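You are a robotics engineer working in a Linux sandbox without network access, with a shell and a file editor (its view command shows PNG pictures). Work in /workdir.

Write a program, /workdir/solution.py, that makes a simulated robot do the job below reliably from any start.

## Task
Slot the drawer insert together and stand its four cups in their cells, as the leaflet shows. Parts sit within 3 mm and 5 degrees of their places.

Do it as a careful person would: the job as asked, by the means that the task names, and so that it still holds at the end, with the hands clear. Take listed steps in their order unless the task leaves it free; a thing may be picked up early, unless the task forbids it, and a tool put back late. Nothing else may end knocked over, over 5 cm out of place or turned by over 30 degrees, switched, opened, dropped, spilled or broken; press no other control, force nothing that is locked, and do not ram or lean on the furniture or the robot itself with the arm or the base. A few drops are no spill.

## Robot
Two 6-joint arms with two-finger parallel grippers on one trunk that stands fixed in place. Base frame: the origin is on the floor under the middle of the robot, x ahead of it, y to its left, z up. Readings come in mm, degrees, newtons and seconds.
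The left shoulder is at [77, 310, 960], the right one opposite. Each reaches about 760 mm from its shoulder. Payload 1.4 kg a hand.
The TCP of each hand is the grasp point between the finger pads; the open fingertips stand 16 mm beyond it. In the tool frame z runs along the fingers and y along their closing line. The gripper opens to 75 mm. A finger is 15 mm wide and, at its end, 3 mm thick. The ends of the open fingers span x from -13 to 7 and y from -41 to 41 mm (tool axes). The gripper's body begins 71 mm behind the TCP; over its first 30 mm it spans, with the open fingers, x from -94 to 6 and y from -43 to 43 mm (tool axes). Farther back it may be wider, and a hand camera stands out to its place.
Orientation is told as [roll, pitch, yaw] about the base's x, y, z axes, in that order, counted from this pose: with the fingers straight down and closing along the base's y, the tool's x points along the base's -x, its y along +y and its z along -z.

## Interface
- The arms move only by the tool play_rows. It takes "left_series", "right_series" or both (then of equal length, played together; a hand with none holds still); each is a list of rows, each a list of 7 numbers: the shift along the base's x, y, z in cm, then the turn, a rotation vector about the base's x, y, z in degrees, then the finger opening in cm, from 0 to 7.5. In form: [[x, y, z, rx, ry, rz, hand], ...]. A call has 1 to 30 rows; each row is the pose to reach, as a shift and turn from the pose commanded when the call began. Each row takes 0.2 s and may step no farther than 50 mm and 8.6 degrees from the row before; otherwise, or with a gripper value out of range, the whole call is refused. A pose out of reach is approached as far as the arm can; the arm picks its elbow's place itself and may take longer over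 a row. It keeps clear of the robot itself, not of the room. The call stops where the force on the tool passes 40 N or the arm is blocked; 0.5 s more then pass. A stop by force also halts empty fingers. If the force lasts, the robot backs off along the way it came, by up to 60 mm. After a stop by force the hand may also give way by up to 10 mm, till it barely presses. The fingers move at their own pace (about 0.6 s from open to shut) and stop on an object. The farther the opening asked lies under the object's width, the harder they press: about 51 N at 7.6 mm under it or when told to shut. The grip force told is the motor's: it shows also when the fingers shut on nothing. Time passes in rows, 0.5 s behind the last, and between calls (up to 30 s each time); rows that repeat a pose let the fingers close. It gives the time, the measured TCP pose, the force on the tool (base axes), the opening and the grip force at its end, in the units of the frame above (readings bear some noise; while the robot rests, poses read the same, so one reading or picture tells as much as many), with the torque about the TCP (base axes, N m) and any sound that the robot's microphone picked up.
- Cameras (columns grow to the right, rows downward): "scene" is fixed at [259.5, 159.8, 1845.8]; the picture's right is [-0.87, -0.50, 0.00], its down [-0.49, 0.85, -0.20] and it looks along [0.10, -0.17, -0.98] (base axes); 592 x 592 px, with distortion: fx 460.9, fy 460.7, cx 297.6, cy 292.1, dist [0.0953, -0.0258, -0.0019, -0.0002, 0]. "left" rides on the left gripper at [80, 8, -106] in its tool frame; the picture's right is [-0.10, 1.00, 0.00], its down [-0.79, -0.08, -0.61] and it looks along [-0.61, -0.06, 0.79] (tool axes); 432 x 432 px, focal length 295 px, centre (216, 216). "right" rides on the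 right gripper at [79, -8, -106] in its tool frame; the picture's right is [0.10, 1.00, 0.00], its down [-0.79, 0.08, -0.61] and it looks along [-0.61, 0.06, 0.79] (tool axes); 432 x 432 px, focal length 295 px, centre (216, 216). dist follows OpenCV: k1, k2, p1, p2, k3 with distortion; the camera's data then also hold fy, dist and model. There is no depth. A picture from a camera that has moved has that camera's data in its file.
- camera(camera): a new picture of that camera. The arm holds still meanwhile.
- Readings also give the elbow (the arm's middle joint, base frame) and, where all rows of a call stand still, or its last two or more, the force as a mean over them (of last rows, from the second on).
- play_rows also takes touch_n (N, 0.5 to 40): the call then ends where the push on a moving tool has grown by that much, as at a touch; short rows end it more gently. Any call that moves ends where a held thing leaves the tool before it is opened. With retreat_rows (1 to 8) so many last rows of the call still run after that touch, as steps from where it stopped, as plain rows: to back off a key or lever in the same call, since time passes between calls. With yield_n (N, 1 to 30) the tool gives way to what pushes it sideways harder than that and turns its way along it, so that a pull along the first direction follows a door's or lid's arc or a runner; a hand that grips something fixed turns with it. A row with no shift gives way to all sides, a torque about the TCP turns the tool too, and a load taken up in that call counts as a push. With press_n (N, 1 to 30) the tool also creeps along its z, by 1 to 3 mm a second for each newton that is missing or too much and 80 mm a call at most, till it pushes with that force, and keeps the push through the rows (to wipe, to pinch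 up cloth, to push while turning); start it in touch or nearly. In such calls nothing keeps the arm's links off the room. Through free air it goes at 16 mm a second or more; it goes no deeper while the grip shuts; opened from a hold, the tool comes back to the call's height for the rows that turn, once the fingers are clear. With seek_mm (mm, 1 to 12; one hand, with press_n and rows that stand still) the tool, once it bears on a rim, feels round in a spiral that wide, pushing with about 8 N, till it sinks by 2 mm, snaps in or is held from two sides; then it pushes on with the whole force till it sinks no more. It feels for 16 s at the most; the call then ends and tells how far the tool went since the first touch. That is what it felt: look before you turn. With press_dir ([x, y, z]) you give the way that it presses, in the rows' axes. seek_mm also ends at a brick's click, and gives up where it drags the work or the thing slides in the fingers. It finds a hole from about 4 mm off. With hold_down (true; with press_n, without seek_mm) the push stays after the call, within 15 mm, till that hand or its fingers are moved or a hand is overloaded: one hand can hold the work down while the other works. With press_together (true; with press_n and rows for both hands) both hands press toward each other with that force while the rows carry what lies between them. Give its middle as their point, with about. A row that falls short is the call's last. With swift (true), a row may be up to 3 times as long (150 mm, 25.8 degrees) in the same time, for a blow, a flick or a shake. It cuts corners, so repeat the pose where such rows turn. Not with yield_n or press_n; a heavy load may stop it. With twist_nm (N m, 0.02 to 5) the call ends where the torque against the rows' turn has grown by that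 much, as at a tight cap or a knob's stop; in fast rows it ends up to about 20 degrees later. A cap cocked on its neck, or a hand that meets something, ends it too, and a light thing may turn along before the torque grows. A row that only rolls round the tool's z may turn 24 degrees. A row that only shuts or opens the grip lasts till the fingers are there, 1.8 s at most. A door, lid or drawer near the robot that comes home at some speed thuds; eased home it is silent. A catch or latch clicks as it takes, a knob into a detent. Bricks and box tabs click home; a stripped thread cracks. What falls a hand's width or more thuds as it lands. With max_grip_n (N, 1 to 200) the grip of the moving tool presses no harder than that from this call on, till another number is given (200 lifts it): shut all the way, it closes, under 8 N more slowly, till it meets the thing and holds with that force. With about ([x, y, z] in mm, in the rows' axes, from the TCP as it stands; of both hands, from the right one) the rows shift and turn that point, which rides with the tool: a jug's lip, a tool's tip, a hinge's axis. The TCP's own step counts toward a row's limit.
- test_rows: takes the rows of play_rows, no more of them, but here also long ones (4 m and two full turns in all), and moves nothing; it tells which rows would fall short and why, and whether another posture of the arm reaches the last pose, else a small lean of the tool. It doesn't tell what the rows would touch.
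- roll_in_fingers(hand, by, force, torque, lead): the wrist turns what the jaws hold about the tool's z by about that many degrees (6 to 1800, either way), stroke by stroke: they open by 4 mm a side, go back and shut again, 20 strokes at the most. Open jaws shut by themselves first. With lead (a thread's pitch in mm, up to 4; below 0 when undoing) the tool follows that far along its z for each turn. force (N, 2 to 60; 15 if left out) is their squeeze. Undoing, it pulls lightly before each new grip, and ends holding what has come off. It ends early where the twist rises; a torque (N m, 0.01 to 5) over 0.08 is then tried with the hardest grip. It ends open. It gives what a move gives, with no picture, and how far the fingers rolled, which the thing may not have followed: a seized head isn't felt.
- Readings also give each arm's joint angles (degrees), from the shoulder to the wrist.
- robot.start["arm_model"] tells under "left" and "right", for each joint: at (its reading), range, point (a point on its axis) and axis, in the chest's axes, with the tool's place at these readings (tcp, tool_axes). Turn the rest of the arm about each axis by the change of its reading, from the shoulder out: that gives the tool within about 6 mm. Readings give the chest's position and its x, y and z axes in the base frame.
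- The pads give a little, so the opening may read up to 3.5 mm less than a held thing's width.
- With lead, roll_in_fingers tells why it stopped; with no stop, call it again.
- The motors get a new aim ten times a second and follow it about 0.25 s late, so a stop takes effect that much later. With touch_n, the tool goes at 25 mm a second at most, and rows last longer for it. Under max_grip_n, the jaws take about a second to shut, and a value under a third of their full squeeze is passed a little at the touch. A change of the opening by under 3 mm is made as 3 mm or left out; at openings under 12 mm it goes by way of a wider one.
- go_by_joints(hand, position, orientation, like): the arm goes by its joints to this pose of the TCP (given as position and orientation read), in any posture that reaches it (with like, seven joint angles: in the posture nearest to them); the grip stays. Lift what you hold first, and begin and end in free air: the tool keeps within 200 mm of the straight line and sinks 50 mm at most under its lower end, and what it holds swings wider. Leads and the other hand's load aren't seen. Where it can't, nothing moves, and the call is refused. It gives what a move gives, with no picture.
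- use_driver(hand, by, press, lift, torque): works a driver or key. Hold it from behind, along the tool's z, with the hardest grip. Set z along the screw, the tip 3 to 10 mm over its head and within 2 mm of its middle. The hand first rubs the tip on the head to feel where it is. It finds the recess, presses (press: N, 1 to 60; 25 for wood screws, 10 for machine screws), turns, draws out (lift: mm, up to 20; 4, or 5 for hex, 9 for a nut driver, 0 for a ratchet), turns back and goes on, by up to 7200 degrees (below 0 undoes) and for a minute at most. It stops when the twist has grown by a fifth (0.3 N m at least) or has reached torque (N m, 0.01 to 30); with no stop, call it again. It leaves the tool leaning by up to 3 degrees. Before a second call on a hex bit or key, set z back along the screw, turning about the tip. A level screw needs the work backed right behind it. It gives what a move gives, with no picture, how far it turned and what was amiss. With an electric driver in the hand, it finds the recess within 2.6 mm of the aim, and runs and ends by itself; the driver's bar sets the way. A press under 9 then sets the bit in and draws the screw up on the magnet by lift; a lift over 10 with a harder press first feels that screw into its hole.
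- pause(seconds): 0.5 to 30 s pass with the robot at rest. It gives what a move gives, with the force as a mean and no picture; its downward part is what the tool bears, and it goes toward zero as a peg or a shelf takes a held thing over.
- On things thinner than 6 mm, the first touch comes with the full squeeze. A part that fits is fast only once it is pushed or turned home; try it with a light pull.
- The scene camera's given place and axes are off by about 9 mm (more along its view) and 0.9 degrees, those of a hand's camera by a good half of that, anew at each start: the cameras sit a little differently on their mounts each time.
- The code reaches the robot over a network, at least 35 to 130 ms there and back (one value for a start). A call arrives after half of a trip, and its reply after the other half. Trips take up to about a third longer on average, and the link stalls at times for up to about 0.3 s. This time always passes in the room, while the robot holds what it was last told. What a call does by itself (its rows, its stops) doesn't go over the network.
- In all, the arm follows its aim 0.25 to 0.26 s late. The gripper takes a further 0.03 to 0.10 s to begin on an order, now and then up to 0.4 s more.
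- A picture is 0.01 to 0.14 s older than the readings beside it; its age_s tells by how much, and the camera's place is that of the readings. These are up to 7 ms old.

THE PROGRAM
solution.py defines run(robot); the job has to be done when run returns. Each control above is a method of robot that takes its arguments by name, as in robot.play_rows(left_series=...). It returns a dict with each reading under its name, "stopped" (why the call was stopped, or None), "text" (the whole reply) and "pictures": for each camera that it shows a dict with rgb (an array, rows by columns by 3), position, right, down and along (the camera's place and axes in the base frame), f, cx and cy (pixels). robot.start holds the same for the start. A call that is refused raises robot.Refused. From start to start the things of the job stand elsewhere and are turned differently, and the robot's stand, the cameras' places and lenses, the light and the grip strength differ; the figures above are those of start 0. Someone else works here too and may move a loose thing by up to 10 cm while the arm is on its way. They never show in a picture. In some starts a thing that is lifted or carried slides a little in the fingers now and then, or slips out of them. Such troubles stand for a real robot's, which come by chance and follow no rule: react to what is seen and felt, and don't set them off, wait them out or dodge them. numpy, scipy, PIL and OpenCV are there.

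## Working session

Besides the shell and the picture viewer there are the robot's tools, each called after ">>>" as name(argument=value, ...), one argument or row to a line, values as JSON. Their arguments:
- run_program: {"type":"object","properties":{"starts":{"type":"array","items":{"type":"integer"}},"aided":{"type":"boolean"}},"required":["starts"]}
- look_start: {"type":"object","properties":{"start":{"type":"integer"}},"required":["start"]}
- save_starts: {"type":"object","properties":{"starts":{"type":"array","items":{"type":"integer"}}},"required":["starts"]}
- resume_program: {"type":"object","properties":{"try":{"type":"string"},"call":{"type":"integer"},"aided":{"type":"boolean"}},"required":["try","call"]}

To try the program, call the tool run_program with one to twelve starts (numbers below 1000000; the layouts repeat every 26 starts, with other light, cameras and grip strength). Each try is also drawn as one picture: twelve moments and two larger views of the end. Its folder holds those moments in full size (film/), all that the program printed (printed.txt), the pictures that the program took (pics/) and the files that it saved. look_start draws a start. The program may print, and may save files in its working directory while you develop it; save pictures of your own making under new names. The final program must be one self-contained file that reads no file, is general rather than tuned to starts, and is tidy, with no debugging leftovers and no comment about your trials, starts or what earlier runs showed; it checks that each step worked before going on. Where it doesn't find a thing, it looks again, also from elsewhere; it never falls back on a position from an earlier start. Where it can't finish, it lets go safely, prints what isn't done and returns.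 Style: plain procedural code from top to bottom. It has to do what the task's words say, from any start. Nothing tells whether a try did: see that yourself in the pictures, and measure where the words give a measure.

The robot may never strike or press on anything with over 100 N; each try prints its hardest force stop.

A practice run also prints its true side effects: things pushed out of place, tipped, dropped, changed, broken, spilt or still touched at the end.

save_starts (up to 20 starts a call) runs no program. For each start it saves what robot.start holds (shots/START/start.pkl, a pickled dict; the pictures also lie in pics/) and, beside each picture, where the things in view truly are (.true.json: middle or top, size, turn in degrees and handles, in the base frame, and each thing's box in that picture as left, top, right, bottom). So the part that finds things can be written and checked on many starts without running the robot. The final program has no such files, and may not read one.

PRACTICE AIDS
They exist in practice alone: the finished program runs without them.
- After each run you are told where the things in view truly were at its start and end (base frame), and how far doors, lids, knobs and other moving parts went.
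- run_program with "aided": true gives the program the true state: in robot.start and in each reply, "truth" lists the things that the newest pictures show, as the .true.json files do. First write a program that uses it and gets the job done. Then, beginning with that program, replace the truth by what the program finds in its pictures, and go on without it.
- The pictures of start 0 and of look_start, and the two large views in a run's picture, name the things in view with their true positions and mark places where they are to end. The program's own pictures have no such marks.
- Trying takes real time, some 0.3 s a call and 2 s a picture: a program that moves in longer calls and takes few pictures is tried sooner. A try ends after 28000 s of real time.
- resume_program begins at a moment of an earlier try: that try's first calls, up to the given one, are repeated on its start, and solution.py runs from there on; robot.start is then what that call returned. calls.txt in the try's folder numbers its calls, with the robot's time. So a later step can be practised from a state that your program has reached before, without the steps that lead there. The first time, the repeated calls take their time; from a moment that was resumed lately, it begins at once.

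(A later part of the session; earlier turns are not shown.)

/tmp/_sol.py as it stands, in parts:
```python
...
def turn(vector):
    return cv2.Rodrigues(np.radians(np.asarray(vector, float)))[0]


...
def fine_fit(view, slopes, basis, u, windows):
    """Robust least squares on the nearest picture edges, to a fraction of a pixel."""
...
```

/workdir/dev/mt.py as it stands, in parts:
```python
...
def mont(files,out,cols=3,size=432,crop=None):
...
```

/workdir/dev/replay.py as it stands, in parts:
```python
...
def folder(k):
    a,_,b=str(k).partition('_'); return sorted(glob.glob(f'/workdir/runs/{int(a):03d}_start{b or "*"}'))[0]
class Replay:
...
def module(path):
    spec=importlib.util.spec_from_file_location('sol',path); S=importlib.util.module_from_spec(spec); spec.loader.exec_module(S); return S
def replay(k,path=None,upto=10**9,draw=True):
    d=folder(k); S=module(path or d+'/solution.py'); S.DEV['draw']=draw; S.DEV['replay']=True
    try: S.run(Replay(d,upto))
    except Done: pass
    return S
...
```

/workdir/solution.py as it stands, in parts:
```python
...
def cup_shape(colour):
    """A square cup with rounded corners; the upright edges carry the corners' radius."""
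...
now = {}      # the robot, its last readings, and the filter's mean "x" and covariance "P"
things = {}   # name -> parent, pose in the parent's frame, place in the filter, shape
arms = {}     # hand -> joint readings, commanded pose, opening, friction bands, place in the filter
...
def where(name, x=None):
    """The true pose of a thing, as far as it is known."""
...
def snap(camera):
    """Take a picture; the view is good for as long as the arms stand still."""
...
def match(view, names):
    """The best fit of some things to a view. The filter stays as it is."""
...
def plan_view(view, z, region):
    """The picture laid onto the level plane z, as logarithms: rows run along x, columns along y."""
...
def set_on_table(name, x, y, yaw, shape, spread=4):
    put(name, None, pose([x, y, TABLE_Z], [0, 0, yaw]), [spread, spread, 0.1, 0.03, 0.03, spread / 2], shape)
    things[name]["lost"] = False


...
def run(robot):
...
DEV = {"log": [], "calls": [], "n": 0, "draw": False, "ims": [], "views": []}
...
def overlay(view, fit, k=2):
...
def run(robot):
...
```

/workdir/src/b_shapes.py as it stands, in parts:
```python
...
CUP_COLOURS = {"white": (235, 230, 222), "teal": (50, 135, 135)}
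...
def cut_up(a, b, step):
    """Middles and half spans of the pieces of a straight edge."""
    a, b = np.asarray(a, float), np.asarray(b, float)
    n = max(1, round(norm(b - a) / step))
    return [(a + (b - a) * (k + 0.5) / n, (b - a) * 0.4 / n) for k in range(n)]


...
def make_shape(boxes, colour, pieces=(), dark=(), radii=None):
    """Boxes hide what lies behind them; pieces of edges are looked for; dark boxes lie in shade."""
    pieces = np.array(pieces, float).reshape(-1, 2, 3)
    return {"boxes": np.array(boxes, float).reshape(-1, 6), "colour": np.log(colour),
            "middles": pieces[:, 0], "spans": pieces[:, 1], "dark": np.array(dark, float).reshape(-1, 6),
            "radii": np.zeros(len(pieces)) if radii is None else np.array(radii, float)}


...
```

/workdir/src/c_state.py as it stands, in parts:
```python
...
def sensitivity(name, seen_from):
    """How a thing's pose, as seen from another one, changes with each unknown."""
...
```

View /workdir/pics/m.png

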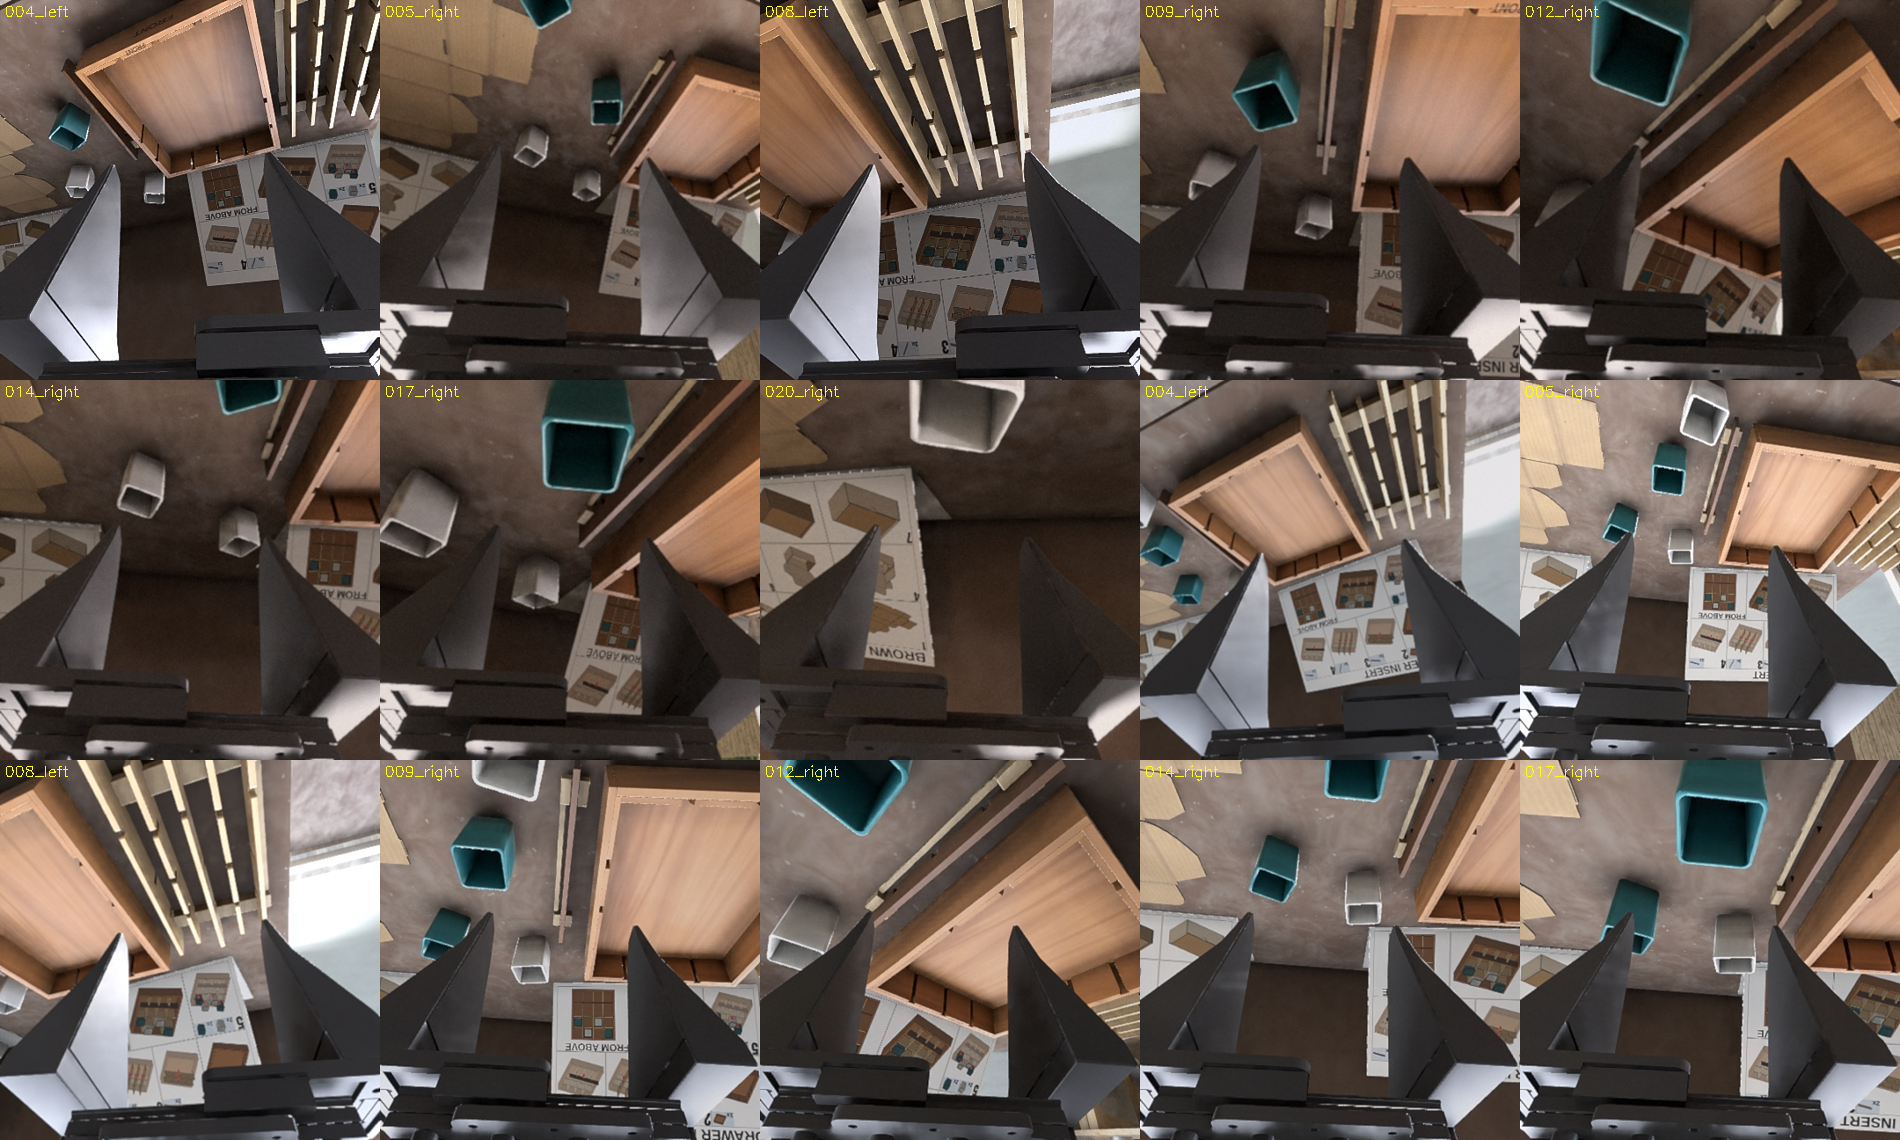

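```bash
cd /workdir/dev; cat > views.py <<'EOF'
"""collect (view, filter state) of every picture of a recorded try"""
import replay,copy,numpy as np
def collect(k,path=None,upto=10**9):
    d=replay.folder(k); S=replay.module(path or d+'/solution.py'); S.DEV['replay']=True; V=[]; snap=S.snap; last=[None]
    def state(): return copy.deepcopy(({k:v for k,v in S.now.items() if k!='robot'},S.things,S.arms))
    R=replay.Replay(d,upto); tr=S.take_readings
    def snap2(c):
        v=snap(c); V.append({'call':R.i,'view':v,'state':state()}); return v
    S.snap=snap2; ob=S.observe
    def ob2(*a,**k):
        g=ob(*a,**k); V[-1]['after']=state(); return g
    S.observe=ob2
    try: S.run(R)
    except replay.Done: pass
    S.observe=ob; S.snap=snap
    return S,V,R
def restore(S,st):
    st=copy.deepcopy(st); S.now.update(st[0]); S.things.clear(); S.things.update(st[1]); S.arms.clear(); S.arms.update(st[2])
EOF
cat > m1.py <<'EOF'
import views,mt,cv2,numpy as np
ims=[];hol=[]
for k in('9_77','9_60','9_37','9_90'):
    S,V,R=views.collect(k); T=R.start['T']; y0=[t for t in T if 'bar' in t['name']][0]['centre'][1]+160
    for v in V:
        if v['view']['camera']!='right camera' or v['call']<8: continue
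        views.restore(S,v.get('after',v['state'])); names=[]
        if v['call'] in(8,10) and len(hol)<8:
            S.CELL=.25; p=S.plan_view({**v['view'],'mask':v['view']['mask']*0},750,(395,655,y0-190,y0-130)); im=np.clip((np.exp(p)-15)*1.3,0,255).astype(np.uint8)[...,::-1].copy()
            for y in range(0,240,20): cv2.line(im,(y,0),(y,8 if y!=120 else 20),(0,255,255))
            for x in range(0,1040,40): cv2.line(im,(0,x),(8 if x!=520 else 30,x),(0,255,255))
            hol.append(im)
        for i,t in enumerate(t for t in T if 'cup' in t['name']):
            n=f'cup{i}'; S.set_on_table(n,*t['centre'][:2],t['yaw'],S.cup_shape(t['name'].split()[0]),3); names.append(n)
        for n in names:
            f=S.match(v['view'],[n]); d=np.linalg.norm(S.where(n)[:3,3]-S.where('right camera')[:3,3])
            if f and f['count']>22 and d<290:
                c=f['edges']['pixels'].mean(0)*5; im=S.overlay(v['view'],f,5); ims.append(cv2.getRectSubPix(im,(760,760),tuple(map(float,c)))); print(k,v['call'],n,round(d),f['count'].round(),f['share'].round(2))
mt.mont(ims[:8],'/workdir/pics/m.png',4,470); cv2.imwrite('/workdir/pics/h.png',np.hstack(hol))
EOF
python3 m1.py
```

```text
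9_77 16 cup0 231 25.0 0.64
9_77 18 cup3 222 23.0 0.59
9_77 20 cup2 208 23.0 0.82
9_60 11 cup3 250 25.0 0.54
9_60 16 cup3 238 27.0 0.67
9_60 18 cup2 239 32.0 0.79
9_37 11 cup3 280 28.0 0.79
9_37 16 cup0 232 25.0 0.62
9_37 18 cup3 232 24.0 0.59
9_90 11 cup1 256 32.0 0.71
9_90 16 cup1 238 32.0 0.79
9_90 18 cup3 210 27.0 0.69
9_90 20 cup2 191 29.0 0.72Traceback (most recent call last):
  File "/workdir/dev/m1.py", line 19, in <module>
    mt.mont(ims[:8],'/workdir/pics/m.png',4,470); cv2.imwrite('/workdir/pics/h.png',np.hstack(hol))
                                                                                    ~~~~~~~~~^^^^^
    return _nx.concatenate(arrs, 1, dtype=dtype, casting=casting)
           ~~~~~~~~~~~~~~~^^^^^^^^^^^^^^^^^^^^^^^^^^^^^^^^^^^^^^^
ValueError: need at least one array to concatenate
```

View /workdir/pics/m.png

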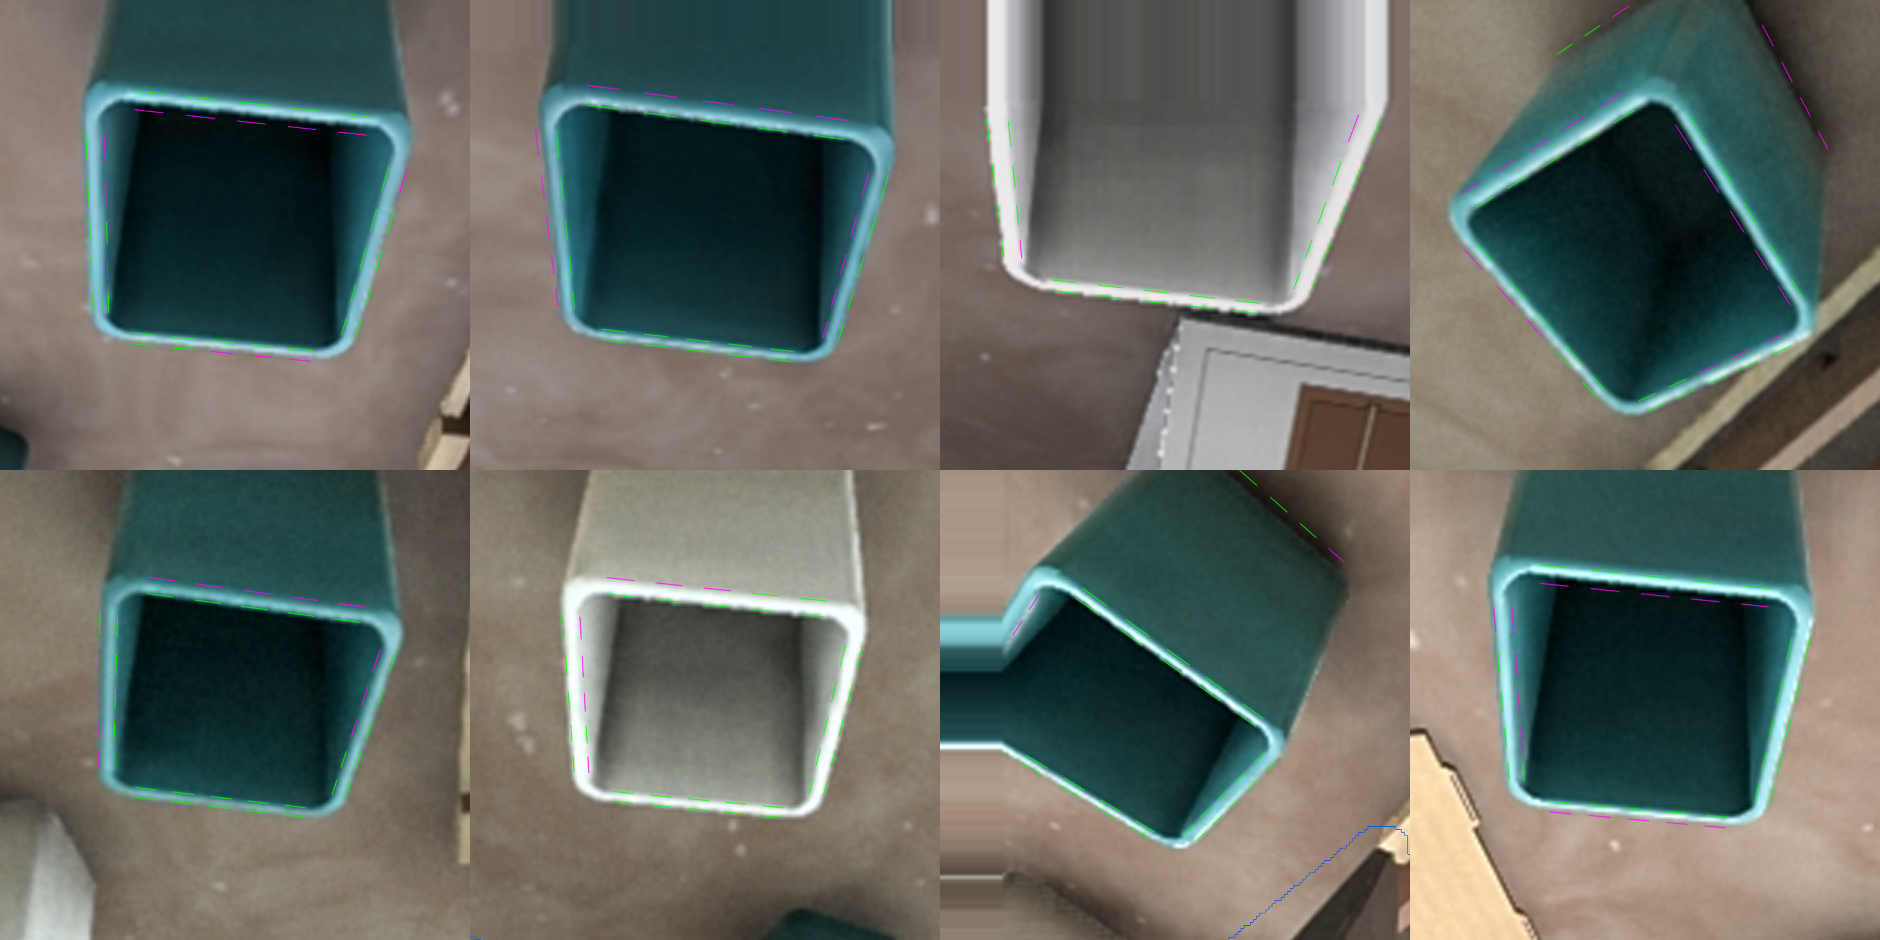

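View /workdir/pics/h.png

```text
The path /workdir/pics/h.png does not exist. Please provide a valid path.
```

```bash
cd /workdir/dev; cat > m2.py <<'EOF'
import views,mt,cv2,numpy as np
from numpy.linalg import norm
def shape(S,colour,a,b,f,r,z0=0):
    c=a-r; e=min(f,a)-.3; w=c+.3*r-(a-f)
    boxes,pieces,radii=[[-w,w,-w,w,0,2]],[],[]
    for s in(1,-1):
        boxes+=[[*sorted([s*e,s*(e-2)]),-w,w,0,60],[-w,w,*sorted([s*e,s*(e-2)]),0,60],[*sorted([s*a,s*b]),-c,c,60,66],[-c,c,*sorted([s*a,s*b]),60,66]]
    kind=[]
    for k in range(4):
        R=S.turn([0,0,90*k])
        for j,(x,z) in enumerate(((a,66),(b,66),(f,z0))):
            p=S.cut_up(R@[x,-c+2,z],R@[x,c-2,z],8); pieces+=p; kind+=[j]*len(p)
        radii+=[0]*(len(pieces)-len(radii)); cf=f-r
        p=S.cut_up(R@[cf,cf,0],R@[c,c,66],9)[1:-1]; pieces+=p; kind+=[3,3,4,4,4][:len(p)]; radii+=[r]*len(p)
    sh=S.make_shape(boxes,S.CUP_COLOURS[colour],pieces,[[-b-.1,b+.1,-b-.1,b+.1,0,65.9]],radii); sh['kind']=np.array(kind); return sh
D=[];hol=[]
for k in('9_77','9_60','9_37','9_90','9_46','9_54'):
    S,V,R=views.collect(k); T=R.start['T']; y0=[t for t in T if 'bar' in t['name']][0]['centre'][1]+160
    for v in V:
        if v['view']['camera']!='right camera' or v['call']<8: continue
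        views.restore(S,v.get('after',v['state']))
        if v['call'] in(9,11) and len(hol)<8:
            S.CELL=.25; p=S.plan_view({**v['view'],'mask':v['view']['mask']*0},750,(395,655,y0-190,y0-130)); im=np.clip((np.exp(p)-15)*1.3,0,255).astype(np.uint8)[...,::-1].copy()
            for y in range(0,240,20): cv2.line(im,(y,0),(y,8 if y!=120 else 20),(0,255,255))
            for x in range(0,1040,40): cv2.line(im,(0,x),(8 if x!=520 else 30,x),(0,255,255))
            hol.append(im)
        for t in T:
            if 'cup' not in t['name']: continue
            S.set_on_table('cup',*t['centre'][:2],t['yaw'],shape(S,t['name'].split()[0],26,24,24.5,6),3); S.things['cup']['shape']=shape(S,t['name'].split()[0],26,24,24.5,6)
            f=S.match(v['view'],['cup']); d=norm(S.where('cup')[:3,3]-S.where('right camera')[:3,3])
            if f and f['count']>20 and d<400:
                import copy; D.append((S,v['view'],copy.deepcopy(({k:x for k,x in S.now.items() if k!='robot'},S.things,S.arms)),f,t['name'].split()[0]))
cv2.imwrite('/workdir/pics/h.png',np.hstack(hol)); print(len(D))
def score(*p,ims=None):
    tot=[];K=[];Su=[]
    for S,view,st,f,col in D:
        views.restore(S,st); S.things['cup']['shape']=sh=shape(S,col,*p); H=S.sensitivity('cup',view['camera'])
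        g=S.fine_fit(view,{'cup':H@f['basis']},f['basis'],f['u'],(3,2,1.5)); tot.append(g['score']); K+=list(sh['kind'][g['edges']['index']]); Su+=list(g['support'])
        if ims is not None: ims.append(cv2.getRectSubPix(S.overlay(view,g,5),(600,600),tuple(map(float,g['edges']['pixels'].mean(0)*5))))
    K=np.array(K);Su=np.array(Su); return np.mean(tot),[(Su[K==j].mean().round(2),(K==j).sum()) for j in range(5)]
p=[26,24,24.5,6.]
for it in range(2):
  for j,st in enumerate((.3,.3,.6,1)):
    c=[(score(*[x+d*st*(i==j) for i,x in enumerate(p)])[0],d) for d in(-2,-1,0,1,2)]; p[j]+=max(c)[1]*st; print(j,p,np.round([x[0] for x in c],1))
ims=[];print(score(*p,ims=ims)); mt.mont(ims[::2][:12],'/workdir/pics/m.png',6,310)
EOF
time python3 m2.py 2>&1 | sed 's/np.float64//g;s/np.int64//g'
```

```text
39
0 [26.3, 24, 24.5, 6.0] [12.5 13.7 14.6 17.3 16.2]
1 [26.3, 23.4, 24.5, 6.0] [20.2 19.3 17.3 14.9 13.4]
2 [26.3, 23.4, 23.9, 6.0] [19.2 20.6 20.2 19.1 17.6]
3 [26.3, 23.4, 23.9, 5.0] [20.6 20.7 20.6 16.5 16.1]
0 [26.0, 23.4, 23.9, 5.0] [21.4 21.6 20.7 18.9 16.8]
1 [26.0, 23.099999999999998, 23.9, 5.0] [20.6 21.6 21.6 19.5 17.2]
2 [26.0, 23.099999999999998, 23.9, 5.0] [19.1 20.4 21.6 21.1 19.3]
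3 [26.0, 23.099999999999998, 23.9, 4.0] [21.3 21.7 21.6 17.4 17. ]
((21.709676696249634), [((0.79), (677)), ((0.74), (692)), ((0.67), (220)), ((0.74), (111)), ((0.84), (182))])
real	0m48.364s
user	0m54.197s
sys	0m0.364s
```

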